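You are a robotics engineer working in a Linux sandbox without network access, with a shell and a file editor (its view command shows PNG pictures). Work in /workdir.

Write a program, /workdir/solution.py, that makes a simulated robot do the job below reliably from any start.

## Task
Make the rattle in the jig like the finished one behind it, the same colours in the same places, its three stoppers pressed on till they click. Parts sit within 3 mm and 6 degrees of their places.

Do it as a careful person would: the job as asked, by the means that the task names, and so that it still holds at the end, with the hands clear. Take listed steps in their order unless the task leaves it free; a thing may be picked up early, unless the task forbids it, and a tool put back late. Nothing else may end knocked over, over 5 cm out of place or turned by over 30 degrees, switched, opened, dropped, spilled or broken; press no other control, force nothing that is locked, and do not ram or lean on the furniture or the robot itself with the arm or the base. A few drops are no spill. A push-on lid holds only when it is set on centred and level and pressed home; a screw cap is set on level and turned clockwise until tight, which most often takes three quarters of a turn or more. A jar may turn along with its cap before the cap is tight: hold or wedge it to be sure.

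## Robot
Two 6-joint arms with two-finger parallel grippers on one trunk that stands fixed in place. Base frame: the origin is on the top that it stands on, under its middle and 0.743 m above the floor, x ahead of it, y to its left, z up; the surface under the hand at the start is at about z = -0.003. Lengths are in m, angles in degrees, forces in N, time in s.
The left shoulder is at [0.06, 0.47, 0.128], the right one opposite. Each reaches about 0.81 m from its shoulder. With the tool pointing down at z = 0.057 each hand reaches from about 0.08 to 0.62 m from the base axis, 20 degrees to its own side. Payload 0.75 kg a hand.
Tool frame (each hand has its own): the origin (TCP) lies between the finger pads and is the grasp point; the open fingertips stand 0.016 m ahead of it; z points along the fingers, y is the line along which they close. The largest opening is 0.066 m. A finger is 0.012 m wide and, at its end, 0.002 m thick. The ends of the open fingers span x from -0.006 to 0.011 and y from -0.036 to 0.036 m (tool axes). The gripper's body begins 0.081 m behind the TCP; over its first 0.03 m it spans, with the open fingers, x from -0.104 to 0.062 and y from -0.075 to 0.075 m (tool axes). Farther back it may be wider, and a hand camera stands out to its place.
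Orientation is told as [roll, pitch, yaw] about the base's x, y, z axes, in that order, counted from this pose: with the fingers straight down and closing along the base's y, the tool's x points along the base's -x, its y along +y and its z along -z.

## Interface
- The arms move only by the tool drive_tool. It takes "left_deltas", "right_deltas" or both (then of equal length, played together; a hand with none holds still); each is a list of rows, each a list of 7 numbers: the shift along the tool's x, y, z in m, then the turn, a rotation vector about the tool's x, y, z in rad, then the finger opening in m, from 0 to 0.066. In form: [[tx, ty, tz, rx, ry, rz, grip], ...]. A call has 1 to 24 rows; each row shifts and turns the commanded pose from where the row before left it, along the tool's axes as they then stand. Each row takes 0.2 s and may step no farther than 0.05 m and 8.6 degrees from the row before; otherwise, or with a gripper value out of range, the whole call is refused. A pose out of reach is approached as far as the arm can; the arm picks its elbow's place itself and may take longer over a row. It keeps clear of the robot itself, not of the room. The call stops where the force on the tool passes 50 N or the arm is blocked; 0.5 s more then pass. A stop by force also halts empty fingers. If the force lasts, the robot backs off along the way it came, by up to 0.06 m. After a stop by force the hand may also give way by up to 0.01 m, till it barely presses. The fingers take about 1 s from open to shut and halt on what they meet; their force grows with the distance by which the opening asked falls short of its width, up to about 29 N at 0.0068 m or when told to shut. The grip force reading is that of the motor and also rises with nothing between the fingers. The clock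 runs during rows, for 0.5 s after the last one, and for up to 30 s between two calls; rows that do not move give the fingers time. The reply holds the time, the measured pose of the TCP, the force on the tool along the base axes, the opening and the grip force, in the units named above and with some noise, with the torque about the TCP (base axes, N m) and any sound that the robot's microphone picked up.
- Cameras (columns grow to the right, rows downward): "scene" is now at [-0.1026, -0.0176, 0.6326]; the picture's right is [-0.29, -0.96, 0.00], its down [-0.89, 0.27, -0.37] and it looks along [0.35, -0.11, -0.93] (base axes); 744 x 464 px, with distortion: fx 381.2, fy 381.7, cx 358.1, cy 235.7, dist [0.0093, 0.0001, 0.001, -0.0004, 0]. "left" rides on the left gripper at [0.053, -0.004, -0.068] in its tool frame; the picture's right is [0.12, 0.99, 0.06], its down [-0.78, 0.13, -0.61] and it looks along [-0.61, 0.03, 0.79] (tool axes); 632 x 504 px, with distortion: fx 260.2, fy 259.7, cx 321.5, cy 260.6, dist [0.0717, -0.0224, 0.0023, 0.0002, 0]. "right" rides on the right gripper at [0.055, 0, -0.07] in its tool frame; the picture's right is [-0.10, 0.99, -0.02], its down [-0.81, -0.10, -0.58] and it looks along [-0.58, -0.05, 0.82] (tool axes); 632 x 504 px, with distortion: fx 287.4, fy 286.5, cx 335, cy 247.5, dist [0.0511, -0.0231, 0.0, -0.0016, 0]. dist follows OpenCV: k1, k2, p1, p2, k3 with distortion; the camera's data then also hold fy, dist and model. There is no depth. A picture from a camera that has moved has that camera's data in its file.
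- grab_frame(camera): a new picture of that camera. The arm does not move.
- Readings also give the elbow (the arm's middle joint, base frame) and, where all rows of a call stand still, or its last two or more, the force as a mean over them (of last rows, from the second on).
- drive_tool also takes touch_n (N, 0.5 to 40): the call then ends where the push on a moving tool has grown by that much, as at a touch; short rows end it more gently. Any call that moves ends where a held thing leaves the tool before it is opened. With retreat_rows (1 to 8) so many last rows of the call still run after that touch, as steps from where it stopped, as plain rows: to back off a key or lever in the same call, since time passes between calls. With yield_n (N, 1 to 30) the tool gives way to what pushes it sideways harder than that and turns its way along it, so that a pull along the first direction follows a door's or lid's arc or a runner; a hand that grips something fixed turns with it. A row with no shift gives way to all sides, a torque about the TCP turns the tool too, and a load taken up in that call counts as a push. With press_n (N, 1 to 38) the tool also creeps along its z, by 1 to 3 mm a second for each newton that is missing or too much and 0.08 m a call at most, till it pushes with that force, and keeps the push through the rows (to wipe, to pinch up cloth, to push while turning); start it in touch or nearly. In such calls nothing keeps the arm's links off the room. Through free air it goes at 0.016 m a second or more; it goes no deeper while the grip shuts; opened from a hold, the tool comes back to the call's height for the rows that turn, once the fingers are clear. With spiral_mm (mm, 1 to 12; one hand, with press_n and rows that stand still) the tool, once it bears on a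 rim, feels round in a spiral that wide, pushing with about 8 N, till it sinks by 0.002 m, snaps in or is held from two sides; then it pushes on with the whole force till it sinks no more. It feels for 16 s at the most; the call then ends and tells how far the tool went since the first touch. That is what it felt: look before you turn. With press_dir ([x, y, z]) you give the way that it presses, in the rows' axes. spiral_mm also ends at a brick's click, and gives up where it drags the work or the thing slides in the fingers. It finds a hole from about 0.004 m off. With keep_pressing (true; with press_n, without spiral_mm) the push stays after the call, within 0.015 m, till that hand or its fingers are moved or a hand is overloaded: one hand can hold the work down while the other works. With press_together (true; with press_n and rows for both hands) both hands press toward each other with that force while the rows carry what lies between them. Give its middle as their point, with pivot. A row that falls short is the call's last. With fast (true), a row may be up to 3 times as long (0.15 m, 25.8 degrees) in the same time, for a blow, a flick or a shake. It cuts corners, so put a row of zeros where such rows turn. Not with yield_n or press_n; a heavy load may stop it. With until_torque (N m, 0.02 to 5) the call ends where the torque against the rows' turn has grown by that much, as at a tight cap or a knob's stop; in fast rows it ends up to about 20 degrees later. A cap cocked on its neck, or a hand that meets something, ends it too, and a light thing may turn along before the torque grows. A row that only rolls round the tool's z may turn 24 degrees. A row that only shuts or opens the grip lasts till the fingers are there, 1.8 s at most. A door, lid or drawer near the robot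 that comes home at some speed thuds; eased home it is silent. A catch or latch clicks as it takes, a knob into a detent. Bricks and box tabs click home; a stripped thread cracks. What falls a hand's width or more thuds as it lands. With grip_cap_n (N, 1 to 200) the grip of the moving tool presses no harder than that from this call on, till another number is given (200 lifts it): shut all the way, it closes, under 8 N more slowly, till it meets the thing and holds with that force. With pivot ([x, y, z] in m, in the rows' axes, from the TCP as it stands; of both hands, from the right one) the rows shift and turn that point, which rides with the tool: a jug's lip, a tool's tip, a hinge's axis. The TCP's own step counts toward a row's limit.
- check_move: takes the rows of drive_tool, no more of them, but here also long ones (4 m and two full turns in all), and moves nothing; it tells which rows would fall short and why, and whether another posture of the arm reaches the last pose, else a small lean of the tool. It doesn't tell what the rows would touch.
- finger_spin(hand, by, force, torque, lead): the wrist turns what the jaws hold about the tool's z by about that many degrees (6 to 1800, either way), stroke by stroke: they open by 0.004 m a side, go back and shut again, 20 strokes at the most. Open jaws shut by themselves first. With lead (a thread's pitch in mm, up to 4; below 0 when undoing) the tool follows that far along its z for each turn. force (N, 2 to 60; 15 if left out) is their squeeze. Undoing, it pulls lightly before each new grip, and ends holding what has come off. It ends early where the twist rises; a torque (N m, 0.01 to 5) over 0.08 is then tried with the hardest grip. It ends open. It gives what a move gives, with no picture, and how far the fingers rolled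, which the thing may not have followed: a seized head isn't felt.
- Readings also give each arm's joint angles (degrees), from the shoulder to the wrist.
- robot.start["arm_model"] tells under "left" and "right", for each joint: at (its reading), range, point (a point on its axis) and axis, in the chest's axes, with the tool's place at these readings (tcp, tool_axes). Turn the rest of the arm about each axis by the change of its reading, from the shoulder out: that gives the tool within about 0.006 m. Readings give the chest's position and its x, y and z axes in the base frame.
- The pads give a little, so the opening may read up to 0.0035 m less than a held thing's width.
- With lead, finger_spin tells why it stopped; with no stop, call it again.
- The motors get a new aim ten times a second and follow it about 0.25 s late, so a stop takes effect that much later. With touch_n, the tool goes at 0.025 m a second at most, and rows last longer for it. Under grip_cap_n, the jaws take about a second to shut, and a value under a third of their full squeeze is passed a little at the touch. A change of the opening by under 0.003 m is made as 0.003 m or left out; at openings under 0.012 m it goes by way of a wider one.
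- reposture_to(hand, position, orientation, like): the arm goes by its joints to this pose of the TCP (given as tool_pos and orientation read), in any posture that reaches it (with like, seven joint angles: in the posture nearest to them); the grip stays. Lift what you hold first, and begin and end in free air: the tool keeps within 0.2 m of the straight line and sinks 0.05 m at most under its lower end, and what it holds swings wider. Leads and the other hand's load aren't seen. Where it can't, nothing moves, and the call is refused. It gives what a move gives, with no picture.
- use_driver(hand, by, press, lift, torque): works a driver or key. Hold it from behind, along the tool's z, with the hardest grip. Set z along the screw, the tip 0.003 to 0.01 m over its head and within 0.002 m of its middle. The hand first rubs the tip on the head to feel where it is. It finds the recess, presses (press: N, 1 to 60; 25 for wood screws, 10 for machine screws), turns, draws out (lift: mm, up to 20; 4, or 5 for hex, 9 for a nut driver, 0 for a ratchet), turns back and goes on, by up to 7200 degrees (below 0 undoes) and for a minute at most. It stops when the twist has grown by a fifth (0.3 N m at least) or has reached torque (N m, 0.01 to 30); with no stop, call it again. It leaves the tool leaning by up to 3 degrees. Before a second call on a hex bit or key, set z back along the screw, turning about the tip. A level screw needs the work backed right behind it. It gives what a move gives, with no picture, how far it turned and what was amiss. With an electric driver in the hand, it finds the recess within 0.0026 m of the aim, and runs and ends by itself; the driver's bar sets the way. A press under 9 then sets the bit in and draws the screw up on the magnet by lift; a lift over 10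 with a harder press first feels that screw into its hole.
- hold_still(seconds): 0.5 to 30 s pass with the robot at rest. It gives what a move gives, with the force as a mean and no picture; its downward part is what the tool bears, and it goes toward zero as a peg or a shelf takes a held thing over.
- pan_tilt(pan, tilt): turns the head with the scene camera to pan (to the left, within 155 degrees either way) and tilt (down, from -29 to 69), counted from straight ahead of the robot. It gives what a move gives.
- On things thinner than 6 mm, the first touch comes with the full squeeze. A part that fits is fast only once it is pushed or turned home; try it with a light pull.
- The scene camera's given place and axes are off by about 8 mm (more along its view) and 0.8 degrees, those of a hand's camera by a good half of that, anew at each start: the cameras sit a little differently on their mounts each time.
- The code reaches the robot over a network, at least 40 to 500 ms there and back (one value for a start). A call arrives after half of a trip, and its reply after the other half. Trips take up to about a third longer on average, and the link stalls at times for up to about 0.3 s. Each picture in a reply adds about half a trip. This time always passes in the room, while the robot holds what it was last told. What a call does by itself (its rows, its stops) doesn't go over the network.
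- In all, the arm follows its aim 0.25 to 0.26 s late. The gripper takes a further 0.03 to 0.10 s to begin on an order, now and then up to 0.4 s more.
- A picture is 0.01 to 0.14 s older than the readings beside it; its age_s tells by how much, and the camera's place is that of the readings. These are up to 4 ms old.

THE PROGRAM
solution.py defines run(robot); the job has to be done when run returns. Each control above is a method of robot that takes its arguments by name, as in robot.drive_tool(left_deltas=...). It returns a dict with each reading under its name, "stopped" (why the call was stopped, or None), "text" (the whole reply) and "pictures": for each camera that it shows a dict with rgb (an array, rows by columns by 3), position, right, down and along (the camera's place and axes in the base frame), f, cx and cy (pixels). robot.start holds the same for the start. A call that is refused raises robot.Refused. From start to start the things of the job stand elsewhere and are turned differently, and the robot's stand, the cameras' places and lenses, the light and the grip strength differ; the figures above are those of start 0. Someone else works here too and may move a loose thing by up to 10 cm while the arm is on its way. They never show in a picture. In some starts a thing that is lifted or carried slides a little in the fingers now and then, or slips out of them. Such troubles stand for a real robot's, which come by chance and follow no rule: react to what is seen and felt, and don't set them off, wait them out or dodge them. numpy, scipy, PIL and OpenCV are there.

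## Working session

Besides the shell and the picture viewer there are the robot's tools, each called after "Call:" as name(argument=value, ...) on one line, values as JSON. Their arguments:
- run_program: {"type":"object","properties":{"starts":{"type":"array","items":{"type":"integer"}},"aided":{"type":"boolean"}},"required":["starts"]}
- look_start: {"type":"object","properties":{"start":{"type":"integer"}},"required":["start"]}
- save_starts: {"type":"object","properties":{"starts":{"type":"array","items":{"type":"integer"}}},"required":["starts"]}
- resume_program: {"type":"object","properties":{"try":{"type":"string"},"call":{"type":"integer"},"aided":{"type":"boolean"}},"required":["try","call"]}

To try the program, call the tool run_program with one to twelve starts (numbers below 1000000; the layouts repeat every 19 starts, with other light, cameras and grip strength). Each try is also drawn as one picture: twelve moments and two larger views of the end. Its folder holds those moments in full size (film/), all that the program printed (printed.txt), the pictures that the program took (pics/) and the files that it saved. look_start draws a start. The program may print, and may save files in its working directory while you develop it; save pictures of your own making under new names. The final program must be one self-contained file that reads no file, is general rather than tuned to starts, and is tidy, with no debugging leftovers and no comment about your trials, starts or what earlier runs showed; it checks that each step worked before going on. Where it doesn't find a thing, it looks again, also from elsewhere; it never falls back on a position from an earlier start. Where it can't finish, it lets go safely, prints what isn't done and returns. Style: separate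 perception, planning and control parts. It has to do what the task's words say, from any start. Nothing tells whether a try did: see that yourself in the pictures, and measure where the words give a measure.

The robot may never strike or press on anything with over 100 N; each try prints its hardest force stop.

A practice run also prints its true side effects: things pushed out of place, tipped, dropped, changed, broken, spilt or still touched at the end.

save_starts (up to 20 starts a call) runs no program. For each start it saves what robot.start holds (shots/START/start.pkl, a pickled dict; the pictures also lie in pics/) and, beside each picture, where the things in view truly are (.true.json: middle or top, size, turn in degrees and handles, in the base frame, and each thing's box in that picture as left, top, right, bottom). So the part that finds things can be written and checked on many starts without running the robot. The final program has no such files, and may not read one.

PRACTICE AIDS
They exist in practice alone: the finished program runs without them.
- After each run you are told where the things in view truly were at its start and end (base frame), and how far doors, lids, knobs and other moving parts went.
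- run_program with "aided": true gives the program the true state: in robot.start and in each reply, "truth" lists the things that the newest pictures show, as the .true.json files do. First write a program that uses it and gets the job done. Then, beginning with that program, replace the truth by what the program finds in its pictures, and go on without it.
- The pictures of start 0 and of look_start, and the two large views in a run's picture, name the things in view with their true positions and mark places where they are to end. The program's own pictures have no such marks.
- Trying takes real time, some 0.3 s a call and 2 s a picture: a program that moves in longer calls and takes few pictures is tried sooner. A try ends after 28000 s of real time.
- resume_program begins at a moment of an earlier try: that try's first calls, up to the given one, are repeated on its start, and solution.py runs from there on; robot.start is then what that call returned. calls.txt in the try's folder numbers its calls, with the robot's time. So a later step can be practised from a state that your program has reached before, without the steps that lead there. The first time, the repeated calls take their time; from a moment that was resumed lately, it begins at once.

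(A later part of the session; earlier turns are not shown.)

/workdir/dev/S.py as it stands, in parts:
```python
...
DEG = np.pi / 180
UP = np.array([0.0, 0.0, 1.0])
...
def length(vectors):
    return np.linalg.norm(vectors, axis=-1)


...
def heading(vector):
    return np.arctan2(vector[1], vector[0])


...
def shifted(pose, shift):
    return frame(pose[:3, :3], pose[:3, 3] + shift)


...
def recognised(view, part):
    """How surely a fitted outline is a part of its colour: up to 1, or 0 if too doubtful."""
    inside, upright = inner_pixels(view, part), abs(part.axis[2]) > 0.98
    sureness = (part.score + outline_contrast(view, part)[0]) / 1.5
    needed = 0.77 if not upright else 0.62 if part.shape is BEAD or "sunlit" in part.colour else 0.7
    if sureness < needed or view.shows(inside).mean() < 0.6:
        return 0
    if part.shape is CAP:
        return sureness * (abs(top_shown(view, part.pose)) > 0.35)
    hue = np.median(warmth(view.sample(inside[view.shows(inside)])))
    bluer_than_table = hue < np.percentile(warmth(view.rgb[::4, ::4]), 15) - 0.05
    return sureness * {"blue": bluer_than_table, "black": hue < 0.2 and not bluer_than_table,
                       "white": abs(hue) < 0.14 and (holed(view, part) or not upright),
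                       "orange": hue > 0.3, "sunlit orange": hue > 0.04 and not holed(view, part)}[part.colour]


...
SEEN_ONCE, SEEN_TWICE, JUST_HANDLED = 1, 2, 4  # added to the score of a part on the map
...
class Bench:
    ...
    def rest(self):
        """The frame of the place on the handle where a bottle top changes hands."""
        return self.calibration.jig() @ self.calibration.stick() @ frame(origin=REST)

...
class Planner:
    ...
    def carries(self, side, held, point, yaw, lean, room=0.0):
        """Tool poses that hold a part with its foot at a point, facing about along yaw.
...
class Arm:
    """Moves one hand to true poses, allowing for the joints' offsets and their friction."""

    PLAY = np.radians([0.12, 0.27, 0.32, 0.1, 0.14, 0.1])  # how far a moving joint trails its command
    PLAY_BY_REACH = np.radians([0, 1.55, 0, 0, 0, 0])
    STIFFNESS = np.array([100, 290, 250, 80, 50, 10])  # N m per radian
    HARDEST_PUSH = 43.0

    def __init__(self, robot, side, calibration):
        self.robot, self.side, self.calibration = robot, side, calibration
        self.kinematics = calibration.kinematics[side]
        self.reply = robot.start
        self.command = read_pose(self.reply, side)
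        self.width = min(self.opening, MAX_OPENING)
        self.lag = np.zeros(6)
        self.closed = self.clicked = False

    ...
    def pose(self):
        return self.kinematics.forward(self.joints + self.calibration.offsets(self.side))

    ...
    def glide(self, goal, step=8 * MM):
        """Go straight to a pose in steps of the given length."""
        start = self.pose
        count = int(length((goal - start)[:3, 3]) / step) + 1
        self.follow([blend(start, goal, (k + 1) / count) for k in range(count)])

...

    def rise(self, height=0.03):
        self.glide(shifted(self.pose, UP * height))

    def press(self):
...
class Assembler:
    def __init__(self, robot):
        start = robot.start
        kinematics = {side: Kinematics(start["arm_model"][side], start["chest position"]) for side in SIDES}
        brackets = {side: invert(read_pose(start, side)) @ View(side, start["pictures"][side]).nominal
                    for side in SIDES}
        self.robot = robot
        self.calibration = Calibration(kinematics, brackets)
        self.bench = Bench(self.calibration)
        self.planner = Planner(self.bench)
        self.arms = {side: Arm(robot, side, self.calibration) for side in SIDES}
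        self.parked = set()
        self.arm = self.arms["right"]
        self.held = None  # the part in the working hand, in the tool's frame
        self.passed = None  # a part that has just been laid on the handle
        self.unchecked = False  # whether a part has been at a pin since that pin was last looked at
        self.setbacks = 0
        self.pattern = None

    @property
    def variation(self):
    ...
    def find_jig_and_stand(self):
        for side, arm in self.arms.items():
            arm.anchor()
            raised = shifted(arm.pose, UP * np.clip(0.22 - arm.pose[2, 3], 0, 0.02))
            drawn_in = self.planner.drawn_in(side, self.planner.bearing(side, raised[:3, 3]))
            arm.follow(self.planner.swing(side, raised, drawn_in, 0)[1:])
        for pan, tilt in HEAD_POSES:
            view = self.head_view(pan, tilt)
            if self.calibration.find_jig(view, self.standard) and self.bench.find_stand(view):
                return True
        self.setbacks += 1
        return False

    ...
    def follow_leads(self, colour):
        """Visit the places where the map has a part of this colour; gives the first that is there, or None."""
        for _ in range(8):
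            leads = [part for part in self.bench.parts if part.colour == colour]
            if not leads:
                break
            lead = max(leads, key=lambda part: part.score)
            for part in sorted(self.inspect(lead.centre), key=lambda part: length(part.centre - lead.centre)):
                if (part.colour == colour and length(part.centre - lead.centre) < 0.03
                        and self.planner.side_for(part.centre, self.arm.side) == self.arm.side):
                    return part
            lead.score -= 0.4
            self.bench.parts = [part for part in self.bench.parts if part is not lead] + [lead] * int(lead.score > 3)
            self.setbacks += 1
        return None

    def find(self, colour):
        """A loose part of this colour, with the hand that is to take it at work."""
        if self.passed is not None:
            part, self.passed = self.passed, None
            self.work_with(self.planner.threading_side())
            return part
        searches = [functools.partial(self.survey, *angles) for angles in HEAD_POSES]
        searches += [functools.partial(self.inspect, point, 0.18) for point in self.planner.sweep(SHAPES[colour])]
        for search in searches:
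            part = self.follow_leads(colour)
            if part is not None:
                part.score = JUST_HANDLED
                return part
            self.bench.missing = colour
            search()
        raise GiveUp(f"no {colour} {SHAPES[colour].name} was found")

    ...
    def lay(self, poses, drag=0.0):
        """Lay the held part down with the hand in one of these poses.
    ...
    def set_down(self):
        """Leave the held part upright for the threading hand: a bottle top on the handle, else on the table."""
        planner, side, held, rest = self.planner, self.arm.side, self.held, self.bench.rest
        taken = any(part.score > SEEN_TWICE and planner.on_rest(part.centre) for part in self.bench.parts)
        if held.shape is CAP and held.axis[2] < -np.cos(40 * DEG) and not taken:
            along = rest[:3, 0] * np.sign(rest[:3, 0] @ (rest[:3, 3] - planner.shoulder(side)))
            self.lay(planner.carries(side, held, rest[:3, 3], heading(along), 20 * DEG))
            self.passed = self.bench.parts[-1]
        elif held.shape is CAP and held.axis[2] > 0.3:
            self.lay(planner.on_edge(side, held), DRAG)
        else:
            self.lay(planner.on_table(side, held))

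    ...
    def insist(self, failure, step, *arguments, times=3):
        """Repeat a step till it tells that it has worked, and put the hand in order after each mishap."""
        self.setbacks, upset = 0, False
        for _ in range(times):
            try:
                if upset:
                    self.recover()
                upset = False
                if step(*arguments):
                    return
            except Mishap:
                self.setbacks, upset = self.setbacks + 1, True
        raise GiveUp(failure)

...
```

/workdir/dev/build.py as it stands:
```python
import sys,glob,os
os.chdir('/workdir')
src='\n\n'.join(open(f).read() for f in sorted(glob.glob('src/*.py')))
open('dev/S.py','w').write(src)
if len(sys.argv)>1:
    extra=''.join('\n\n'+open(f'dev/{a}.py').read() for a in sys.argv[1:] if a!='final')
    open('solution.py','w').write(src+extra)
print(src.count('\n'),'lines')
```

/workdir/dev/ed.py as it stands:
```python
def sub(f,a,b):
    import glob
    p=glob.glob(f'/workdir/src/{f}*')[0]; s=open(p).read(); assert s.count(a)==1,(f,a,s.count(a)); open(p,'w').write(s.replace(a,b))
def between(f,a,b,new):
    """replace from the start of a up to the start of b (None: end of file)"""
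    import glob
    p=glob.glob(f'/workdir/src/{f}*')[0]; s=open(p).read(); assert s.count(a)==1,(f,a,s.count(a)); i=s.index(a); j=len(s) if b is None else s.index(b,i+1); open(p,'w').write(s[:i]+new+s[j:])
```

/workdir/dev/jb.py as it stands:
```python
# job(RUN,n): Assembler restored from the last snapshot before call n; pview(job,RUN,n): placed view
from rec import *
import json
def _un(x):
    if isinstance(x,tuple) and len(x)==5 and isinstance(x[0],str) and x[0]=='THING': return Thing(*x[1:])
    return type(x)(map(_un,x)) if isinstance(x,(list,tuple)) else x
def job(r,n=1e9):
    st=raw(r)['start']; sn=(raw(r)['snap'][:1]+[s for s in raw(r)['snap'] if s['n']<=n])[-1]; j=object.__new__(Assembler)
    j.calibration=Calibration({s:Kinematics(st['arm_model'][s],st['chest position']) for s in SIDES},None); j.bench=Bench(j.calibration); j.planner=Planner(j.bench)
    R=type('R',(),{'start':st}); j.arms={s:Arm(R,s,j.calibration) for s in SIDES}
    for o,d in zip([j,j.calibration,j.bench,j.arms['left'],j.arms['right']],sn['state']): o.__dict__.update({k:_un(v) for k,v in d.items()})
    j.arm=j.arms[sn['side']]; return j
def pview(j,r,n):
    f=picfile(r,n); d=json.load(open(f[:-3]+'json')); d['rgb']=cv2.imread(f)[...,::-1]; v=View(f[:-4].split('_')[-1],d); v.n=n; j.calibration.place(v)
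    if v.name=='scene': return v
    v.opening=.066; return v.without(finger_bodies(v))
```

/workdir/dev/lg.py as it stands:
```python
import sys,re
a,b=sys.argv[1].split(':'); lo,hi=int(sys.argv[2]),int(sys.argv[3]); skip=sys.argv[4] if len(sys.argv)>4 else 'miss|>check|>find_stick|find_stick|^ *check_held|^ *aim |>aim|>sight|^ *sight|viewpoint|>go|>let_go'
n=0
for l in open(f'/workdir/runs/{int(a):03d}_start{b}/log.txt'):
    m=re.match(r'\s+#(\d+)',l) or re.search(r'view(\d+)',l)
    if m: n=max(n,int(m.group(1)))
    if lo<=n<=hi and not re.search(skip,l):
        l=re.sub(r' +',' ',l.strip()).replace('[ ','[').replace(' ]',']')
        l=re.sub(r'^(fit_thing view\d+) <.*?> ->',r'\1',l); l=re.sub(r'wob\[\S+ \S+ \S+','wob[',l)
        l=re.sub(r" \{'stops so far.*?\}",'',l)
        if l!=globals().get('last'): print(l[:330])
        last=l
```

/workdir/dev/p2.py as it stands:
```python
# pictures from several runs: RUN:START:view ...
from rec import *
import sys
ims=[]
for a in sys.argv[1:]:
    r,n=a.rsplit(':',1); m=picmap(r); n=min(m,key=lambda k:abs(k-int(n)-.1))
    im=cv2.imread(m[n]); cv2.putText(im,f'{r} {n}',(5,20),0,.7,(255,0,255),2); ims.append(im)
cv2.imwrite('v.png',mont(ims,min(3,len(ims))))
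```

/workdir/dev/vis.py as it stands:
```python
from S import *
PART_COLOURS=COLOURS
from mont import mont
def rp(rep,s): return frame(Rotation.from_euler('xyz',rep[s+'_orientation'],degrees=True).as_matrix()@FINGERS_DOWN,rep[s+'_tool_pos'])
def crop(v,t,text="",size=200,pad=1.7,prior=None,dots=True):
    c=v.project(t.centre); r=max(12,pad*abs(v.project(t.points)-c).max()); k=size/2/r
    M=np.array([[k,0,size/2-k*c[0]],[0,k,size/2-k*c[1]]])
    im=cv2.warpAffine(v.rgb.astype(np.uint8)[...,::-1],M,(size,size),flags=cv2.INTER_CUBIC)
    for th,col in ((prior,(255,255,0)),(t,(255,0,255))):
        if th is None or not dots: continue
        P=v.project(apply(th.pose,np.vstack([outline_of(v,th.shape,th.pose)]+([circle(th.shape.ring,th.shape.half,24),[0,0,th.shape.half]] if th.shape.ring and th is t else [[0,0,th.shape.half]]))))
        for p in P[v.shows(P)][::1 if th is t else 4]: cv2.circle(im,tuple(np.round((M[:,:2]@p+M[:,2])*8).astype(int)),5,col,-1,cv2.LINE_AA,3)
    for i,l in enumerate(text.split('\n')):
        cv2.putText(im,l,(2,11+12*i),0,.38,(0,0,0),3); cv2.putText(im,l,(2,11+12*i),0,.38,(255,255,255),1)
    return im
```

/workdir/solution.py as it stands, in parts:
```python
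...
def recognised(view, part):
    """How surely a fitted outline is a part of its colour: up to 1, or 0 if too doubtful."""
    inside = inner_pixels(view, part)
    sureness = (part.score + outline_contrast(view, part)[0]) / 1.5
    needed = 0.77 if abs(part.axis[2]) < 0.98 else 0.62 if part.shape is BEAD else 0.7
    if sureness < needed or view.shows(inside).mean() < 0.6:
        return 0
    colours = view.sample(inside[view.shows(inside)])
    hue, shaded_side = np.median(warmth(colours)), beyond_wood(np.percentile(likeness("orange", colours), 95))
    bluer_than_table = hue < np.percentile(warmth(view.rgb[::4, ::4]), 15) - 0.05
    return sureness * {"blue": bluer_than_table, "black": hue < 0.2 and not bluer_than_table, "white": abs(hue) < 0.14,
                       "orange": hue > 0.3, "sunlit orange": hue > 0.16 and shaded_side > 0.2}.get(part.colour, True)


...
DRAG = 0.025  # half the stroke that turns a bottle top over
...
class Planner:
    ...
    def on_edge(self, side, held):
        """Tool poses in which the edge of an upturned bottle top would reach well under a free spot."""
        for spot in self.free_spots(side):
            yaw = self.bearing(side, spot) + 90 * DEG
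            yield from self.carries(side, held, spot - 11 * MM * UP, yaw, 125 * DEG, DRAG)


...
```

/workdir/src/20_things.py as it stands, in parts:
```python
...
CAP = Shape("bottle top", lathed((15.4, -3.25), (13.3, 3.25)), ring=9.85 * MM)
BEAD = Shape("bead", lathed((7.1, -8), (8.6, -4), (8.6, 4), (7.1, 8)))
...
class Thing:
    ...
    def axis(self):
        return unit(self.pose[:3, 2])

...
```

```bash
cd /workdir && cp -r src /tmp/src_038 && cd dev && python3 - <<'EOF'
from ed import *
sub('34', '''0.62 if part.shape is BEAD or "sunlit" in part.colour else 0.7''', '''0.62 if part.shape is BEAD else 0.7''')
sub('60', '''        self.setbacks = 0
        self.pattern = None
''', '''        self.setbacks = 0
        self.tried = []  # the places at which the hands have reached for the present part
        self.pattern = None
''')
sub('60', '''gives the first that is there, or None."""
        for _ in range(8):''', '''gives the first that is there, or None."""
        def promise(part):
            return part.score - sum(length(part.centre - place) < 0.015 for place in self.tried)

        for _ in range(8):''')
sub('60', '''lead = max(leads, key=lambda part: part.score)''', '''lead = max(leads, key=promise)''')
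sub('60', '''                part.score = JUST_HANDLED
                return part''', '''                part.score = JUST_HANDLED
                self.tried.append(part.centre)
                return part''')
sub('60', '''        self.setbacks, upset = 0, False''', '''        self.setbacks, self.tried, upset = 0, [], False''')
sub('60', '''            self.lay(planner.carries(side, held, rest[:3, 3], heading(along), 20 * DEG))
            self.passed = self.bench.parts[-1]
        elif held.shape is CAP and held.axis[2] > 0.3:''', '''            with contextlib.suppress(NoWay):
                self.lay(planner.carries(side, held, rest[:3, 3], heading(along), 20 * DEG))
                self.passed = self.bench.parts[-1]
                return
        if held.shape is CAP and held.axis[2] > 0.3:''')
sub('60', '''            raised = shifted(arm.pose, UP * np.clip(0.22 - arm.pose[2, 3], 0, 0.02))
''', '''            raised = arm.raised(0.02)
''')
sub('50', '''    def rise(self, height=0.03):
        self.glide(shifted(self.pose, UP * height))
''', '''    def raised(self, height):
        return shifted(self.pose, UP * np.clip(self.HIGH_ENOUGH - self.pose[2, 3], 0, height))

    def rise(self, height=0.03):
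        self.glide(self.raised(height))
''')
sub('50', '''    HARDEST_PUSH = 43.0
''', '''    HARDEST_PUSH = 43.0
    HIGH_ENOUGH = 0.22
''')
EOF
cd /workdir && grep -h "NoWay" runs/03[027]_start*/log.txt runs/02[259]_start*/log.txt | sed 's/[0-9.]*//g' | cut -c1-110 | sort | uniq -c | sort -rn | head; grep -l "lay NoWay" runs/0[23]*/log.txt
```

```text
     40 !! go NoWay('the left arm has no clear way')
     22 !! go NoWay('the right arm has no clear way')
      1 !! pick NoWay('right hand out of reach, approached as far as the arm can')
      1 !! lay NoWay('left hand out of reach, approached as far as the arm can')
      1 !! go NoWay('right hand out of reach, approached as far as the arm can')
runs/026_start105/log.txt
runs/030_start40/log.txt
```

```bash
cd /workdir && for f in runs/026_start105 runs/030_start40; do grep -B8 "lay NoWay" $f/log.txt | cut -c1-200; echo; done
```

```text
    #554 t1043 l n1 [469.  178.4  22.8] [-6.9, 35.0, -91.3] F [4.3, -3.6, 4.8] w22.5>28.6/11.7   
      miss [ 0.3  0.6 -0.7] dq*10 [ 0.7 -2.5  5.8 -0.6 -4.2 -1.1] lag [-1.   3.9  1.   0.  -1.  -1. ]
    #555 t1044 l n3 [467.7 178.6  20.9] [-7.2, 35.4, -91.4] F [-17.8, 18.3, 1.3] w22.5>28.8/4.2 {'grip_cap_n': 3}  
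    #556 t1046 l n6 [472.3 164.2  16.8] [-6.1, 35.3, -91.3] F [1.9, 1.4, 6.1] w22.5>28.8/4.3   
      miss [1.3 8.4 1.5] dq*10 [  4.4 -39.   75.5  -1.1 -38.5 -16.1] lag [-1.  4. -1. -1. -1. -1.]
    #557 t1048 l n1 [464.6 163.3  12. ] [-7.7, 36.2, -92.7] F [17.3, -14.2, 11.3] w22.5>28.8/5.0   
      miss [-6.1  7.5 -3.5] dq*10 [ -1.5 -49.8 110.8  -5.8 -46.2 -21.4] lag [-1.  4. -1.  1.  1.  1.]
    #558 t1049 l n1 [464.4 163.4  12. ] [-7.8, 36.3, -92.7] F [17.8, -15.2, 10.4] w22.5>29.0/4.3   {'left hand out of reach, approached as far as the arm can': 'row 1 (row 1: joint 2 at its end (1 is 
!! lay NoWay('left hand out of reach, approached as far as the arm can')
--
      miss [-5.4  5.7 -3.4] dq*10 [ -1.1 -40.4  89.8  -8.  -39.  -21.5] lag [-1.  4. -1.  1.  1.  1.]
    #568 t1068 l n1 [464.8 162.1  12.5] [-8.2, 35.6, -93.0] F [-10.1, 10.8, 4.7] w22.5>28.8/4.4   
      miss [-6.1  6.4 -3.1] dq*10 [ -0.3 -42.9  94.2 -10.5 -38.6 -16.1] lag [ 1.  4. -1.  1.  1.  1.]
    #569 t1069 l n1 [464.4 162.3  12.3] [-7.8, 35.9, -92.5] F [14.9, -15.1, 9.7] w22.5>28.8/4.1   
      miss [-6.4  6.6 -3.3] dq*10 [ -1.2 -45.2 100.1  -8.7 -40.9 -21.6] lag [ 1.  4. -1.  1.  1.  1.]
    #570 t1070 l n1 [463.6 163.   12.2] [-7.8, 36.0, -92.3] F [14.7, -18.0, 11.5] w22.5>28.8/4.2   
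      miss [-7.1  7.3 -3.4] dq*10 [ -1.1 -51.4 113.1 -10.3 -45.8 -26.3] lag [ 1.  4. -1.  1.  1.  1.]
    #571 t1072 l n1 [462.6 163.8  12.4] [-8.3, 36.2, -92.4] F [-5.7, 3.7, 10.8] w22.5>28.8/3.8   {'left hand out of reach, approached as far as the arm can': 'row 1 (row 1: joint 2 at its end (1 is at
!! lay NoWay('left hand out of reach, approached as far as the arm can')

    #424 t633 l n24 [224.4  57.4  63.1] [6.0, 25.1, -52.6] F [-6.0, 18.2, -1.0] w22.6>29.6/9.3   
    #425 t636 l n10 [202.2  -4.6  37.4] [7.7, 40.8, -110.5] F [-0.1, 3.2, 3.8] w22.6>29.6/10.3   
      miss [ 0.  -0.4  1.9] dq*10 [-1.7  2.5 -6.5  6.3  5.3 -0.5] lag [-1.   3.9  1.  -1.  -1.  -1. ]
   go -> [203.4 -10.1  32.9]y-119t[19.9 30.1]  0.5s
    #426 t636 l n1 [215.6  16.7  30.5] [6.9, 40.5, -111.2] F [3.2, -24.7, -2.9] w22.6>29.6/9.4   
      miss [-0.8  0.2 -1.6] dq*10 [-0.7  0.4  2.3 -0.8 -2.  -1.1] lag [ 1.  -3.8  1.  -1.  -1.  -1. ]
    #427 t638 l n3 [215.4  17.9  29.7] [6.7, 40.5, -111.2] F [1.2, -9.8, -4.4] w22.6>30.0/4.4 {'grip_cap_n': 3}  
    #428 t641 l n14 [194.6 -22.6  37.8] [8.2, 38.4, -110.4] F [0.8, -4.8, 0.7] w22.6>30.0/4.4   {'left hand out of reach, approached as far as the arm can': 'row 12 (row 12: joint 2 at its end (1 is a
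!! lay NoWay('left hand out of reach, approached as far as the arm can')
```

```bash
cd /workdir/dev && python3 - <<'EOF'
from ed import *
sub('60', '''                self.passed = self.bench.parts[-1]
                return
        if held.shape is CAP and held.axis[2] > 0.3:
            self.lay(planner.on_edge(side, held), DRAG)
        else:
''', '''                self.passed = self.bench.parts[-1]
        elif held.shape is CAP and held.axis[2] > 0.3:
            self.lay(planner.on_edge(side, held), DRAG)
        if self.held is not None:
''')
EOF
cd /workdir && python3 dev/build.py dbg && python3 -c "
import ast;ast.parse(open('solution.py').read())"; cd dev; (nohup python3 bx.py 37:239,37:219,37:203,37:229,25:4,25:106,30:51 miss,false > /tmp/bx1.txt 2>&1 &) ; sleep 1
```

```text
1900 lines
```

Call:
run_program(starts=[203,219,229,239,233,238,106,4])

```text
start 203: the program ran to its end; ended at 1322 s after 838 calls; force stops 0; side effects: none; picture: runs/039_start203/film.png
truly, at the start (base frame, m): red bottle top middle [0.371, 0.331, 0.022], turned -63.0 degrees; white bead middle [0.285, -0.323, 0.005], turned 42.0 degrees; yellow bottle top middle [0.358, 0.394, 0.022], turned 99.0 degrees; green bottle top middle [0.292, 0.38, 0.022], turned 103.0 degrees; black bead middle [0.178, -0.301, 0.005], turned 133.0 degrees; red bottle top middle [0.307, 0.318, 0.022], turned -64.0 degrees; yellow bottle top middle [0.385, 0.271, 0.022], turned -69.0 degrees; blue bead middle [0.235, -0.129, 0.015], turned 1.0 degrees; green bottle top middle [0.32, 0.254, 0.022], turned 98.0 degrees; stopper middle [0.348, -0.232, 0.017], turned -13.0 degrees; stopper middle [0.362, -0.288, 0.017], turned -85.0 degrees; stopper middle [0.379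, -0.33, 0.017], turned 122.0 degrees; rattle stick middle [0.261, 0.022, 0.034], turned -86.0 degrees; finished rattle middle [0.491, 0.039, 0.105], turned -86.0 degrees; bottle top board middle [0.339, 0.324, 0.01], turned -77.0 degrees; bead board middle [0.36, -0.296, 0.006], turned -75.0 degrees
truly, at the end (base frame, m): red bottle top middle [0.265, -0.024, 0.041], turned 148.0 degrees; yellow bottle top middle [0.27, -0.089, 0.022], turned -68.0 degrees; green bottle top middle [0.27, -0.09, 0.041], turned -56.0 degrees; red bottle top middle [0.259, 0.042, 0.022], turned 150.0 degrees; yellow bottle top middle [0.26, 0.043, 0.041], turned 113.0 degrees; green bottle top middle [0.265, -0.024, 0.022], turned -100.0 degrees; stopper middle [0.26, 0.043, 0.061], turned -116.0 degrees; stopper middle [0.265, -0.024, 0.061], turned -111.0 degrees; stopper middle [0.27, -0.09, 0.061], turned 96.0 degrees; bottle top board middle [0.339, 0.324, 0.01], turned -77.0 degrees; bead board middle [0.36, -0.296, 0.006], turned -75.0 degrees
calls 838 cpu 147 filled [4, 4, 4] 111pick 418pick 435pick 456pick 478pick 692thread

start 219: the program ran to its end; ended at 1053 s after 567 calls; force stops 0; side effects: none; picture: runs/039_start219/film.png
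truly, at the start (base frame, m): red bottle top middle [0.212, -0.282, 0.023], turned 112.0 degrees; white bead middle [0.318, 0.336, 0.018], turned -141.0 degrees; yellow bottle top middle [0.187, -0.227, 0.023], turned -75.0 degrees; green bottle top middle [0.292, -0.311, 0.023], turned -52.0 degrees; black bead middle [0.241, 0.243, 0.007], turned -146.0 degrees; red bottle top middle [0.269, -0.256, 0.023], turned 108.0 degrees; yellow bottle top middle [0.246, -0.201, 0.023], turned 122.0 degrees; blue bead middle [0.285, 0.159, 0.007], turned -105.0 degrees; green bottle top middle [0.235, -0.336, 0.023], turned 104.0 degrees; stopper middle [0.315, 0.298, 0.018], turned -57.0 degrees; stopper middle [0.345, 0.316, 0.018], turned 77.0 degrees; stopper middle [0.359, 0.449, 0.007], turned -51.0 degrees; rattle stick middle [0.342, 0.027, 0.034], turned 91.0 degrees; finished rattle middle [0.112, 0.024, 0.108], turned 91.0 degrees; bottle top board middle [0.241, -0.269, 0.011], turned 114.0 degrees; bead board middle [0.366, 0.345, 0.008], turned 82.0 degrees
truly, at the end (base frame, m): red bottle top middle [0.344, 0.009, 0.023], turned 61.0 degrees; white bead middle [0.343, 0.009, 0.034], turned 46.0 degrees; yellow bottle top middle [0.341, 0.134, 0.023], turned 61.0 degrees; green bottle top middle [0.343, 0.07, 0.023], turned 90.0 degrees; red bottle top middle [0.343, 0.071, 0.04], turned -115.0 degrees; yellow bottle top middle [0.344, 0.009, 0.04], turned -39.0 degrees; green bottle top middle [0.342, 0.133, 0.04], turned -112.0 degrees; stopper middle [0.342, 0.071, 0.059], turned 152.0 degrees; stopper middle [0.343, 0.008, 0.059], turned -81.0 degrees; stopper middle [0.341, 0.133, 0.059], turned 53.0 degrees; bead board middle [0.366, 0.345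, 0.008], turned 82.0 degrees; bottle top board middle [0.239, -0.27, 0.011], turned 114.0 degrees
calls 567 cpu 69 filled [4, 4, 4]

start 229: the program ran to its end; ended at 1645 s after 775 calls; force stops 0; side effects: none; picture: runs/039_start229/film.png
truly, at the start (base frame, m): red bottle top middle [0.156, 0.203, 0.019], turned 99.0 degrees; white bead middle [0.213, -0.284, 0.003], turned -26.0 degrees; yellow bottle top middle [0.224, 0.255, 0.019], turned -94.0 degrees; green bottle top middle [0.212, 0.134, 0.019], turned 96.0 degrees; black bead middle [0.303, -0.16, 0.003], turned 170.0 degrees; red bottle top middle [0.149, 0.141, 0.019], turned -99.0 degrees; yellow bottle top middle [0.16, 0.262, 0.019], turned 83.0 degrees; blue bead middle [0.385, -0.374, 0.003], turned 17.0 degrees; green bottle top middle [0.219, 0.197, 0.019], turned 89.0 degrees; stopper middle [0.328, -0.301, 0.014], turned 105.0 degrees; stopper middle [0.373, -0.452, 0.003], turned 50.0 degrees; stopper middle [0.214, -0.551, 0.003], turned -74.0 degrees; finished rattle middle [0.439, -0.118, 0.104], turned -94.0 degrees; rattle stick middle [0.209, -0.104, 0.031], turned -94.0 degrees; bottle top board middle [0.187, 0.199, 0.007], turned -96.0 degrees; bead board middle [0.311, -0.358, 0.004], turned -84.0 degrees
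truly, at the end (base frame, m): red bottle top middle [0.212, -0.083, 0.019], turned -10.0 degrees; yellow bottle top middle [0.204, -0.209, 0.019], turned 141.0 degrees; green bottle top middle [0.204, -0.209, 0.037], turned -110.0 degrees; red bottle top middle [0.208, -0.146, 0.037], turned 150.0 degrees; yellow bottle top middle [0.211, -0.084, 0.037], turned -39.0 degrees; green bottle top middle [0.208, -0.146, 0.019], turned -31.0 degrees; stopper middle [0.211, -0.084, 0.056], turned -83.0 degrees; stopper middle [0.207, -0.147, 0.056], turned 126.0 degrees; stopper middle [0.203, -0.209, 0.056], turned -59.0 degrees; bead board middle [0.311, -0.358, 0.004], turned -84.0 degrees; bottle top board middle [0.185, 0.201, 0.007], turned -96.0 degrees; finished rattle middle [0.439, -0.118, 0.104], turned -94.0 degrees; rattle stick middle [0.21, -0.103, 0.031], turned -94.0 degrees
calls 775 cpu 165 filled [4, 4, 4] 564pick

start 239: the program ran to its end; ended at 1019 s after 644 calls; force stops 0; side effects: none; picture: runs/039_start239/film.png
truly, at the start (base frame, m): red bottle top middle [0.295, 0.179, 0.024], turned 97.0 degrees; white bead middle [0.298, -0.288, 0.02], turned 87.0 degrees; yellow bottle top middle [0.287, 0.304, 0.024], turned 110.0 degrees; green bottle top middle [0.352, 0.31, 0.024], turned -84.0 degrees; black bead middle [0.365, -0.046, 0.007], turned 116.0 degrees; red bottle top middle [0.364, 0.184, 0.024], turned -77.0 degrees; yellow bottle top middle [0.29, 0.241, 0.024], turned -79.0 degrees; blue bead middle [0.321, -0.065, 0.007], turned -40.0 degrees; green bottle top middle [0.356, 0.248, 0.024], turned -108.0 degrees; stopper middle [0.33, -0.307, 0.02], turned 40.0 degrees; stopper middle [0.38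, -0.305, 0.02], turned -153.0 degrees; stopper middle [0.315, -0.487, 0.007], turned 109.0 degrees; finished rattle middle [0.479, -0.053, 0.108], turned -85.0 degrees; rattle stick middle [0.249, -0.072, 0.037], turned -85.0 degrees; bottle top board middle [0.324, 0.244, 0.012], turned -85.0 degrees; bead board middle [0.346, -0.346, 0.008], turned -46.0 degrees
truly, at the end (base frame, m): red bottle top middle [0.247, -0.051, 0.025], turned -104.0 degrees; yellow bottle top middle [0.259, -0.184, 0.025], turned -140.0 degrees; green bottle top middle [0.253, -0.117, 0.025], turned 123.0 degrees; red bottle top middle [0.253, -0.117, 0.043], turned 96.0 degrees; yellow bottle top middle [0.247, -0.052, 0.043], turned 150.0 degrees; blue bead middle [0.259, -0.184, 0.036], turned -93.0 degrees; green bottle top middle [0.259, -0.183, 0.043], turned 114.0 degrees; stopper middle [0.248, -0.052, 0.063], turned 10.0 degrees; stopper middle [0.258, -0.184, 0.063], turned 123.0 degrees; stopper middle [0.253, -0.118, 0.063], turned 120.0 degrees; bead board middle [0.346, -0.346, 0.008], turned -46.0 degrees; bottle top board middle [0.322, 0.244, 0.012], turned -86.0 degrees; rattle stick middle [0.25, -0.072, 0.037], turned -86.0 degrees
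calls 644 cpu 134 filled [4, 4, 4] 55pick 342sight

start 233: the program ran to its end; ended at 901 s after 636 calls; force stops 0; side effects: none; picture: runs/039_start233/film.png
truly, at the start (base frame, m): red bottle top middle [0.372, 0.191, 0.021], turned 20.0 degrees; white bead middle [0.429, -0.54, 0.004], turned 91.0 degrees; yellow bottle top middle [0.277, 0.112, 0.021], turned -131.0 degrees; green bottle top middle [0.332, 0.241, 0.021], turned -141.0 degrees; black bead middle [0.524, -0.484, 0.004], turned 80.0 degrees; red bottle top middle [0.326, 0.152, 0.021], turned 40.0 degrees; yellow bottle top middle [0.284, 0.203, 0.021], turned 17.0 degrees; blue bead middle [0.329, -0.333, 0.004], turned -32.0 degrees; green bottle top middle [0.237, 0.162, 0.021], turned 38.0 degrees; stopper middle [0.262, -0.347, 0.016], turned -148.0 degrees; stopper middle [0.293, -0.378, 0.016], turned -180.0 degrees; stopper middle [0.356, -0.462, 0.016], turned 121.0 degrees; rattle stick middle [0.388, -0.109, 0.033], turned -89.0 degrees; bottle top board middle [0.306, 0.177, 0.009], turned -141.0 degrees; finished rattle middle [0.619, -0.106, 0.105], turned -89.0 degrees; bead board middle [0.282, -0.403, 0.005], turned -61.0 degrees
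truly, at the end (base frame, m): red bottle top middle [0.389, -0.154, 0.039], turned -110.0 degrees; yellow bottle top middle [0.388, -0.089, 0.039], turned 108.0 degrees; green bottle top middle [0.39, -0.22, 0.039], turned 75.0 degrees; black bead middle [0.389, -0.154, 0.032], turned 91.0 degrees; red bottle top middle [0.389, -0.09, 0.021], turned -84.0 degrees; yellow bottle top middle [0.39, -0.219, 0.021], turned -107.0 degrees; blue bead middle [0.39, -0.219, 0.032], turned -52.0 degrees; green bottle top middle [0.39, -0.155, 0.021], turned -68.0 degrees; stopper middle [0.389, -0.219, 0.059], turned -174.0 degrees; stopper middle [0.388, -0.089, 0.059], turned -172.0 degrees; stopper middle [0.389, -0.154, 0.059], turned 123.0 degrees; bead board middle [0.282, -0.403, 0.005], turned -61.0 degrees; bottle top board middle [0.304, 0.177, 0.009], turned -141.0 degrees; rattle stick middle [0.388, -0.109, 0.033], turned -89.0 degrees
calls 636 cpu 48 filled [4, 4, 4]

start 238: the program ran to its end; ended at 867 s after 463 calls; force stops 0; side effects: none; picture: runs/039_start238/film.png
truly, at the start (base frame, m): red bottle top middle [0.212, -0.282, 0.023], turned 112.0 degrees; white bead middle [0.318, 0.336, 0.018], turned -141.0 degrees; yellow bottle top middle [0.187, -0.227, 0.023], turned -75.0 degrees; green bottle top middle [0.292, -0.311, 0.023], turned -52.0 degrees; black bead middle [0.241, 0.243, 0.007], turned -146.0 degrees; red bottle top middle [0.269, -0.256, 0.023], turned 108.0 degrees; yellow bottle top middle [0.246, -0.201, 0.023], turned 122.0 degrees; blue bead middle [0.285, 0.159, 0.007], turned -105.0 degrees; green bottle top middle [0.235, -0.336, 0.023], turned 104.0 degrees; stopper middle [0.315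, 0.298, 0.018], turned -57.0 degrees; stopper middle [0.345, 0.316, 0.018], turned 77.0 degrees; stopper middle [0.359, 0.449, 0.007], turned -51.0 degrees; rattle stick middle [0.342, 0.027, 0.034], turned 91.0 degrees; finished rattle middle [0.112, 0.024, 0.108], turned 91.0 degrees; bottle top board middle [0.241, -0.269, 0.011], turned 114.0 degrees; bead board middle [0.366, 0.345, 0.008], turned 82.0 degrees
truly, at the end (base frame, m): red bottle top middle [0.341, 0.008, 0.023], turned -119.0 degrees; white bead middle [0.342, 0.009, 0.034], turned 46.0 degrees; yellow bottle top middle [0.341, 0.132, 0.023], turned 42.0 degrees; green bottle top middle [0.281, -0.312, 0.021], turned -18.0 degrees; black bead middle [0.341, 0.071, 0.034], turned 51.0 degrees; red bottle top middle [0.255, -0.285, 0.014], turned 10.0 degrees; yellow bottle top middle [0.245, -0.243, 0.014], turned 109.0 degrees; blue bead middle [0.339, 0.133, 0.034], turned 76.0 degrees; green bottle top middle [0.342, 0.071, 0.023], turned -108.0 degrees; stopper middle [0.315, 0.298, 0.018], turned -57.0 degrees; stopper middle [0.4, 0.369, 0.018], turned 77.0 degrees; stopper middle [0.359, 0.449, 0.007], turned -51.0 degrees; bead board middle [0.366, 0.345, 0.008], turned 82.0 degrees; bottle top board middle [0.239, -0.27, 0.011], turned 115.0 degrees
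Not done: the yellow bottle top did not get onto pin 1. The three pins hold [2, 2, 2] of their 4 parts each.
calls 463 cpu 99 filled [2, 2, 2] 333pick 343approach 349approach 355approach 361approach 378approach 384approach 390approach 396approach 402approach 408approach 414approach

start 106: the program ran to its end; ended at 785 s after 565 calls; force stops 0; side effects: none; picture: runs/039_start106/film.png
truly, at the start (base frame, m): red bottle top middle [0.295, 0.179, 0.024], turned 97.0 degrees; white bead middle [0.298, -0.288, 0.02], turned 87.0 degrees; yellow bottle top middle [0.287, 0.304, 0.024], turned 110.0 degrees; green bottle top middle [0.352, 0.31, 0.024], turned -84.0 degrees; black bead middle [0.365, -0.046, 0.007], turned 116.0 degrees; red bottle top middle [0.363, 0.185, 0.024], turned -77.0 degrees; yellow bottle top middle [0.29, 0.241, 0.024], turned -79.0 degrees; blue bead middle [0.34, -0.063, 0.007], turned -40.0 degrees; green bottle top middle [0.357, 0.248, 0.024], turned -108.0 degrees; stopper middle [0.33, -0.307, 0.02], turned 40.0 degrees; stopper middle [0.38, -0.305, 0.02], turned -153.0 degrees; stopper middle [0.315, -0.487, 0.007], turned 109.0 degrees; finished rattle middle [0.479, -0.053, 0.108], turned -85.0 degrees; rattle stick middle [0.249, -0.072, 0.037], turned -85.0 degrees; bottle top board middle [0.324, 0.244, 0.012], turned -85.0 degrees; bead board middle [0.346, -0.346, 0.008], turned -46.0 degrees
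truly, at the end (base frame, m): red bottle top middle [0.249, -0.051, 0.025], turned -32.0 degrees; yellow bottle top middle [0.249, -0.052, 0.043], turned -33.0 degrees; green bottle top middle [0.259, -0.183, 0.043], turned 125.0 degrees; red bottle top middle [0.254, -0.117, 0.043], turned 149.0 degrees; yellow bottle top middle [0.258, -0.183, 0.025], turned 148.0 degrees; blue bead middle [0.259, -0.183, 0.036], turned -130.0 degrees; green bottle top middle [0.254, -0.118, 0.025], turned 112.0 degrees; stopper middle [0.248, -0.051, 0.063], turned 9.0 degrees; stopper middle [0.253, -0.117, 0.063], turned -172.0 degrees; stopper middle [0.259, -0.183, 0.063], turned 125.0 degrees; bead board middle [0.346, -0.346, 0.008], turned -46.0 degrees; bottle top board middle [0.322, 0.245, 0.012], turned -85.0 degrees; rattle stick middle [0.25, -0.072, 0.037], turned -85.0 degrees
calls 565 cpu 53 filled [4, 4, 4]

start 4: the program ran to its end; ended at 1041 s after 636 calls; force stops 0; side effects: none; picture: runs/039_start4/film.png
truly, at the start (base frame, m): red bottle top middle [0.357, 0.355, 0.014], turned 73.0 degrees; white bead middle [0.187, -0.366, -0.002], turned 88.0 degrees; yellow bottle top middle [0.419, 0.297, 0.014], turned 93.0 degrees; green bottle top middle [0.359, 0.295, 0.014], turned -81.0 degrees; black bead middle [0.165, -0.209, -0.002], turned 60.0 degrees; red bottle top middle [0.419, 0.358, 0.014], turned 87.0 degrees; yellow bottle top middle [0.36, 0.236, 0.014], turned 88.0 degrees; blue bead middle [0.37, -0.265, -0.002], turned -117.0 degrees; green bottle top middle [0.421, 0.24, 0.014], turned -87.0 degrees; stopper middle [0.303, -0.202, 0.009], turned 116.0 degrees; stopper middle [0.304, -0.306, 0.009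], turned -29.0 degrees; stopper middle [0.302, -0.425, -0.002], turned 3.0 degrees; bead board middle [0.278, -0.284, -0.001], turned -87.0 degrees; bottle top board middle [0.389, 0.297, 0.003], turned -89.0 degrees; rattle stick middle [0.253, -0.004, 0.025], turned -89.0 degrees; finished rattle middle [0.483, -0.001, 0.099], turned -89.0 degrees
truly, at the end (base frame, m): red bottle top middle [0.254, -0.047, 0.031], turned -85.0 degrees; yellow bottle top middle [0.255, -0.11, 0.014], turned -72.0 degrees; green bottle top middle [0.255, -0.109, 0.031], turned -109.0 degrees; red bottle top middle [0.253, 0.015, 0.014], turned -69.0 degrees; yellow bottle top middle [0.253, 0.014, 0.031], turned -54.0 degrees; blue bead middle [0.255, -0.109, 0.025], turned -133.0 degrees; green bottle top middle [0.254, -0.048, 0.014], turned 73.0 degrees; stopper middle [0.252, 0.015, 0.05], turned 73.0 degrees; stopper middle [0.253, -0.047, 0.05], turned -64.0 degrees; stopper middle [0.254, -0.109, 0.05], turned -3.0 degrees; bead board middle [0.278, -0.284, -0.001], turned -87.0 degrees; bottle top board middle [0.388, 0.295, 0.003], turned -90.0 degrees
calls 636 cpu 75 filled [4, 4, 4] 406pick
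```

```bash
cd /workdir; cat /tmp/bx1.txt | tail -20; cd dev; python3 lg.py 39:238 318 350 'miss|fit_thing|locate' | cut -c1-190
```

```text
red 14/0/21 | yellow 20/2/1 | green 17/0/0 | white 11/1/7 | black 7/2/3 | blue 14/9/9 | orange 44/1/9
#318 t543 l n24 [272.3 448.6 229.2] [-4.1, -0.6, -16.6] F [9.7, -1.9, 3.8] w28.5>28.2/0.2
#319 t545 l n5 [255.3 462.4 239.4] [-4.5, 0.1, -2.1] F [7.5, 0.0, 3.2] w28.5>28.2/0.0
go -> [262.8 469.9 239.5]y0t[0. 0.] 0.0s
>go 0.066
#320 t550 r n20 [234.9 -174.9 89.] [-0.2, -0.6, 55.5] F [-5.9, -11.8, -0.5] w66.0>65.9/0.1
go -> [235.5 -173.2 90.4]y56t[0. 0.] 0.0s
>go 0.066
#322 t553 r n8 [286.7 -204.4 87.] [-0.8, -0.9, 55.8] F [-9.2, -9.1, -0.1] w66.0>65.9/0.1
go -> [285.1 -207. 90.4]y56t[0. 0.] 0.0s
inspect -> [<yellow [242.7 -200.7 21.8] ax[-0.4 0.9 57.3] q2.98> <red [265.5 -256.4 21.4] ax[-1. -1. 57.3] q2.95>] 2.0s
find -> <yellow [242.7 -200.7 21.8] ax[-0.4 0.9 57.3] q4.00> 2.0s
>pick <yellow [242.7 -200.7 21.8] ax[-0.4 0.9 57.3] q4.00>
>approach <yellow [242.7 -200.7 21.8] ax[-0.4 0.9 57.3] q4.00>
>go [[244.4 -198.5 53.3]y53t[0. 0.]] 0.04351
#324 t559 r n7 [248.1 -190.2 55.2] [-0.3, -1.8, 53.4] F [2.0, 1.0, 6.7] w43.5>43.0/0.0
go -> [244.4 -198.5 53.3]y53t[0. 0.] 0.0s
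approach -> <grasp [244.4 -198.5 31.3]y53t[0. 0.] w44 c2.6> 0.9s
>sight <yellow [242.7 -200.7 21.8] ax[-0.4 0.9 57.3] q4.00> 0.008
sight -> <yellow [243.1 -201.5 22.] ax[-0.2 1. 57.3] q0.96> 0.0s
#326 t560 r n1 [246.4 -197.7 45.1] [-0.6, -1.2, 53.1] F [1.5, 2.4, 6.4] w43.5>43.0/0.2
#327 t561 r n1 [246.2 -198. 43.6] [-0.6, -1.0, 53.1] F [-1.0, -2.2, 4.7] w43.5>43.0/0.0
#328 t562 r n1 [247.9 -195.5 43.8] [-0.5, -1.9, 53.1] F [0.0, 1.5, 6.4] w43.5>43.0/0.0
#329 t563 r n1 [247.1 -195. 43.3] [-0.2, -1.8, 53.1] F [0.7, 1.7, 4.1] w43.5>43.0/0.1
#330 t564 r n1 [247.4 -196.2 43.3] [-0.3, -1.6, 52.9] F [0.6, 2.0, 2.1] w43.5>43.0/0.1
#331 t566 r n4 [246. -196.4 31.3] [-0.4, -1.2, 52.9] F [2.0, 1.4, 5.8] w43.5>43.0/0.1
>sight <yellow [243.1 -201.5 22.] ax[-0.2 1. 57.3] q0.96> 0.004
sight -> <yellow [243.1 -201.5 22.6] ax[-0. 0.4 57.3] q0.98> 0.0s
straddled yellow [-0.8 -0.5 -6.3] ax [-0.3 0.3 -57.3]
#333 t569 r n3 [245.4 -196.4 29.6] [-0.5, -0.9, 53.0] F [-0.7, -4.0, 2.9] w22.5>23.4/0.1 {'grip_cap_n': 6}
!! pick Mishap('the fingers have not closed squarely on the part')
>recover
#334 t571 r n3 [245.2 -196.3 29.6] [-0.4, -0.9, 53.0] F [0.0, 1.8, 1.0] w40.5>40.3/0.0 {'grip_cap_n': 200}
#335 t572 r n4 [244.7 -195.8 58.] [-0.5, -0.6, 52.9] F [-0.6, -0.5, -10.3] w40.5>40.3/0.1
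>mount yellow 0
>find yellow
>inspect [242.7 -200.7 21.8]
>go 0.066
#336 t575 r n7 [237.1 -172.4 89.4] [-0.7, -1.4, 61.3] F [-0.1, -1.3, -10.4] w66.0>65.9/0.1
go -> [232.5 -173.6 90.6]y61t[0. 0.] 0.0s
>go 0.066
#338 t578 r n9 [281. -177.8 91.2] [-1.3, -0.6, 91.0] F [-10.8, -10.8, -3.8] w66.0>65.9/0.1
go -> [280.3 -181.4 90.6]y-269t[0. 0.] 0.0s
inspect -> [<yellow [241. -242.8 12.3] ax[-1. 0.1 57.3] q2.96>] 1.8s
>inspect [241. -242.8 12.3]
>go 0.066
#340 t584 r n15 [255.2 -211.8 82.1] [0.2, -1.2, 16.8] F [8.8, 12.2, 0.0] w66.0>65.9/0.2
go -> [252.6 -216.2 81.1]y16t[0. 0.] 0.0s
>go 0.066
#342 t587 r n8 [274.5 -272.7 82.] [0.1, -1.6, 16.9] F [8.8, 8.0, -1.5] w66.0>65.9/0.1
go -> [269.6 -273.7 81.1]y16t[0. 0.] 0.0s
inspect -> [<yellow [242.9 -242.5 12.7] ax[0.6 0.6 57.3] q2.95> <green [278.2 -313.3 20.3] ax[-32.8 -4.9 46.7] q2.94>] 1.7s
find -> <yellow [242.9 -242.5 12.7] ax[0.6 0.6 57.3] q4.00> 3.6s
>pick <yellow [242.9 -242.5 12.7] ax[0.6 0.6 57.3] q4.00>
>approach <yellow [242.9 -242.5 12.7] ax[0.6 0.6 57.3] q4.00>
!! approach Mishap('there is no room for the fingers')
>recover
#344 t592 r n3 [274.5 -272.7 82.] [0.1, -1.6, 16.9] F [8.7, 7.4, -1.3] w66.0>65.9/0.1 {'grip_cap_n': 200}
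#345 t593 r n4 [274.2 -272.9 108.6] [-0.1, -1.2, 16.9] F [0.3, -1.7, -10.5] w66.0>65.9/0.1
>mount yellow 0
>find yellow
>inspect [242.9 -242.5 12.7]
>go 0.066
#346 t598 r n19 [214.2 -231.8 81.9] [-1.6, -0.2, 121.5] F [1.3, 3.6, 6.5] w66.0>65.9/0.0
go -> [214.2 -238. 81.5]y-239t[0. 0.] 0.0s
>go 0.066
#348 t601 r n7 [269.4 -205.3 78.] [-1.3, 0.3, 121.1] F [-9.2, -10.0, -3.6] w66.0>65.9/0.0
go -> [265.5 -206.9 81.5]y-239t[0. 0.] 0.0s
inspect -> [<yellow [241. -242.6 12.5] ax[-0.9 0.4 57.3] q2.93>] 1.5s
find -> <yellow [241. -242.6 12.5] ax[-0.9 0.4 57.3] q4.00> 1.5s
>pick <yellow [241. -242.6 12.5] ax[-0.9 0.4 57.3] q4.00>
>approach <yellow [241. -242.6 12.5] ax[-0.9 0.4 57.3] q4.00>
!! approach Mishap('there is no room for the fingers')
>recover
#350 t606 r n3 [269.4 -205.3 78.] [-1.3, 0.3, 121.1] F [-9.0, -10.4, -3.0] w66.0>65.9/0.0 {'grip_cap_n': 200}
```

View /workdir/runs/039_start238/film.png

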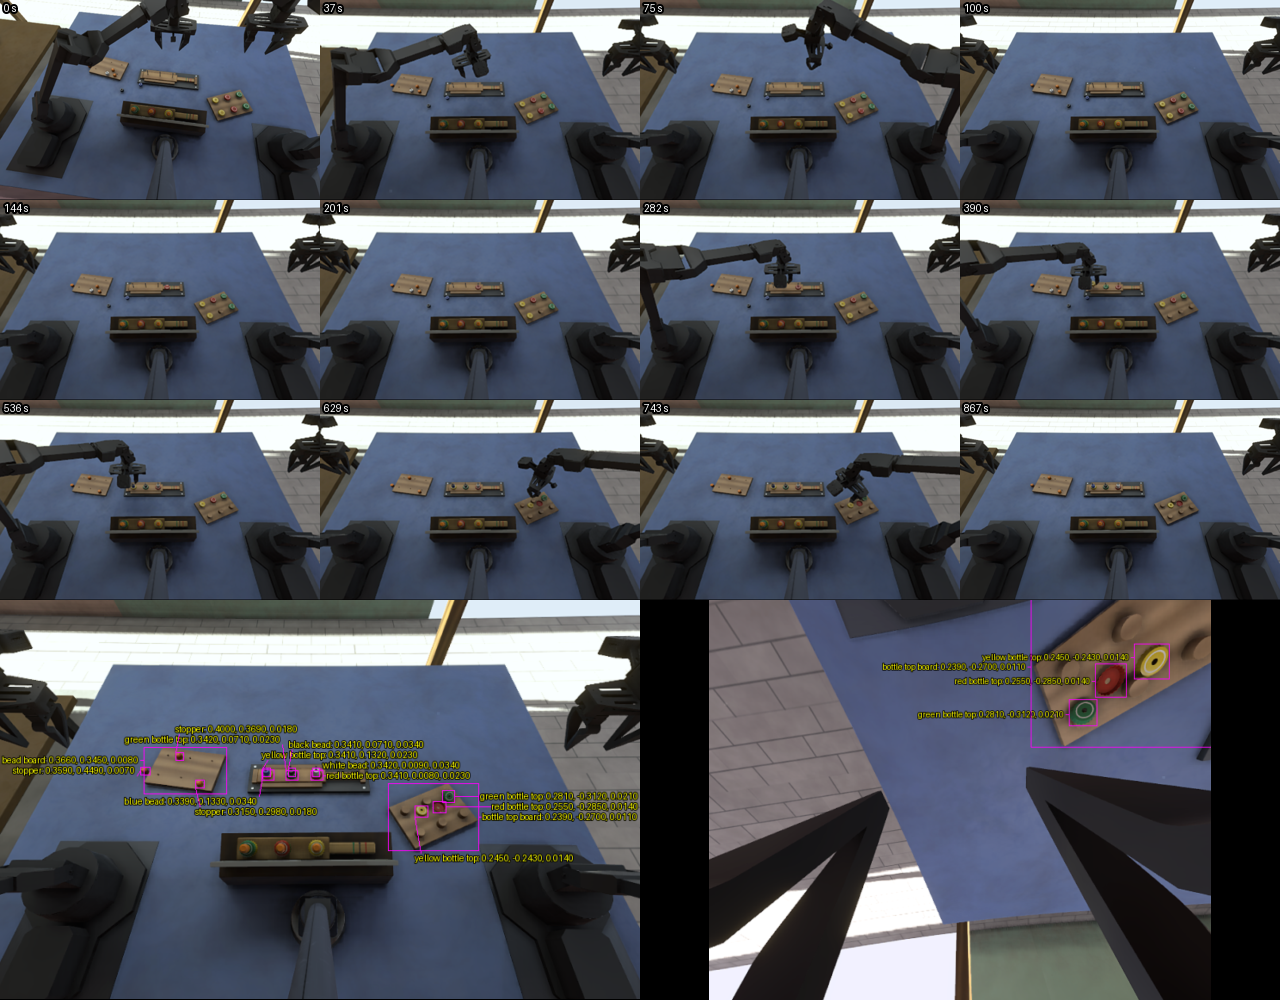

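```bash
cd /workdir/dev && cat rec.py | head -60; python3 p2.py 39:238:332 39:238:337 39:238:341 39:238:343
```

```text
from vis import *
import pickle,glob
def rundir(r):
    a,b=r.split(':'); return f'/workdir/runs/{int(a):03d}_start{b}'
_c={}
import functools
@functools.cache
def picmap(r):
    calls=[int(l.split()[0]) for l in open(rundir(r)+'/calls.txt') if 'grab_frame' in l]
    files=sorted((f for f in glob.glob(rundir(r)+'/pics/*.png') if '/000_' not in f),key=lambda f:int(f.split('/')[-1].split('_')[0]))
    calls=calls[-len(files):]
    return dict(zip(calls,files))
def picfile(r,n): return picmap(r)[n]
def mkview(r,d):
    v=object.__new__(View); v.__dict__.update(d); v.hidden=cv2.imdecode(d['hidden'],0); f=picfile(r,d['n'])
    if f not in _c:
        if len(_c)>20: _c.clear()
        _c[f]=(cv2.imread(f)[...,::-1].astype(np.float32),{})
    v.rgb,v.cache=_c[f]; return v
def full(r,x):
    if isinstance(x,dict) and 'focal' in x: return mkview(r,x)
    if isinstance(x,tuple) and len(x) in (3,4) and isinstance(x[0],str): return Thing(*x)
    return x
@functools.cache
def raw(r): return pickle.load(open(rundir(r)+'/rec.pkl','rb'))
def recs(r,names=None,lo=0,hi=1e9):
    for e in raw(r)['rec']:
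        if (names is None or e['name'] in names) and lo<=e['args'][0]['n']<=hi:
            yield dict(e,args=[full(r,x) for x in e['args']],out=full(r,e['out']))
def mkcal(r,pre):
    st=raw(r)['start']; c=object.__new__(Calibration); c.__dict__.update(pre); c.kinematics={s:Kinematics(st['arm_model'][s],st['chest position']) for s in SIDES}; return c
```

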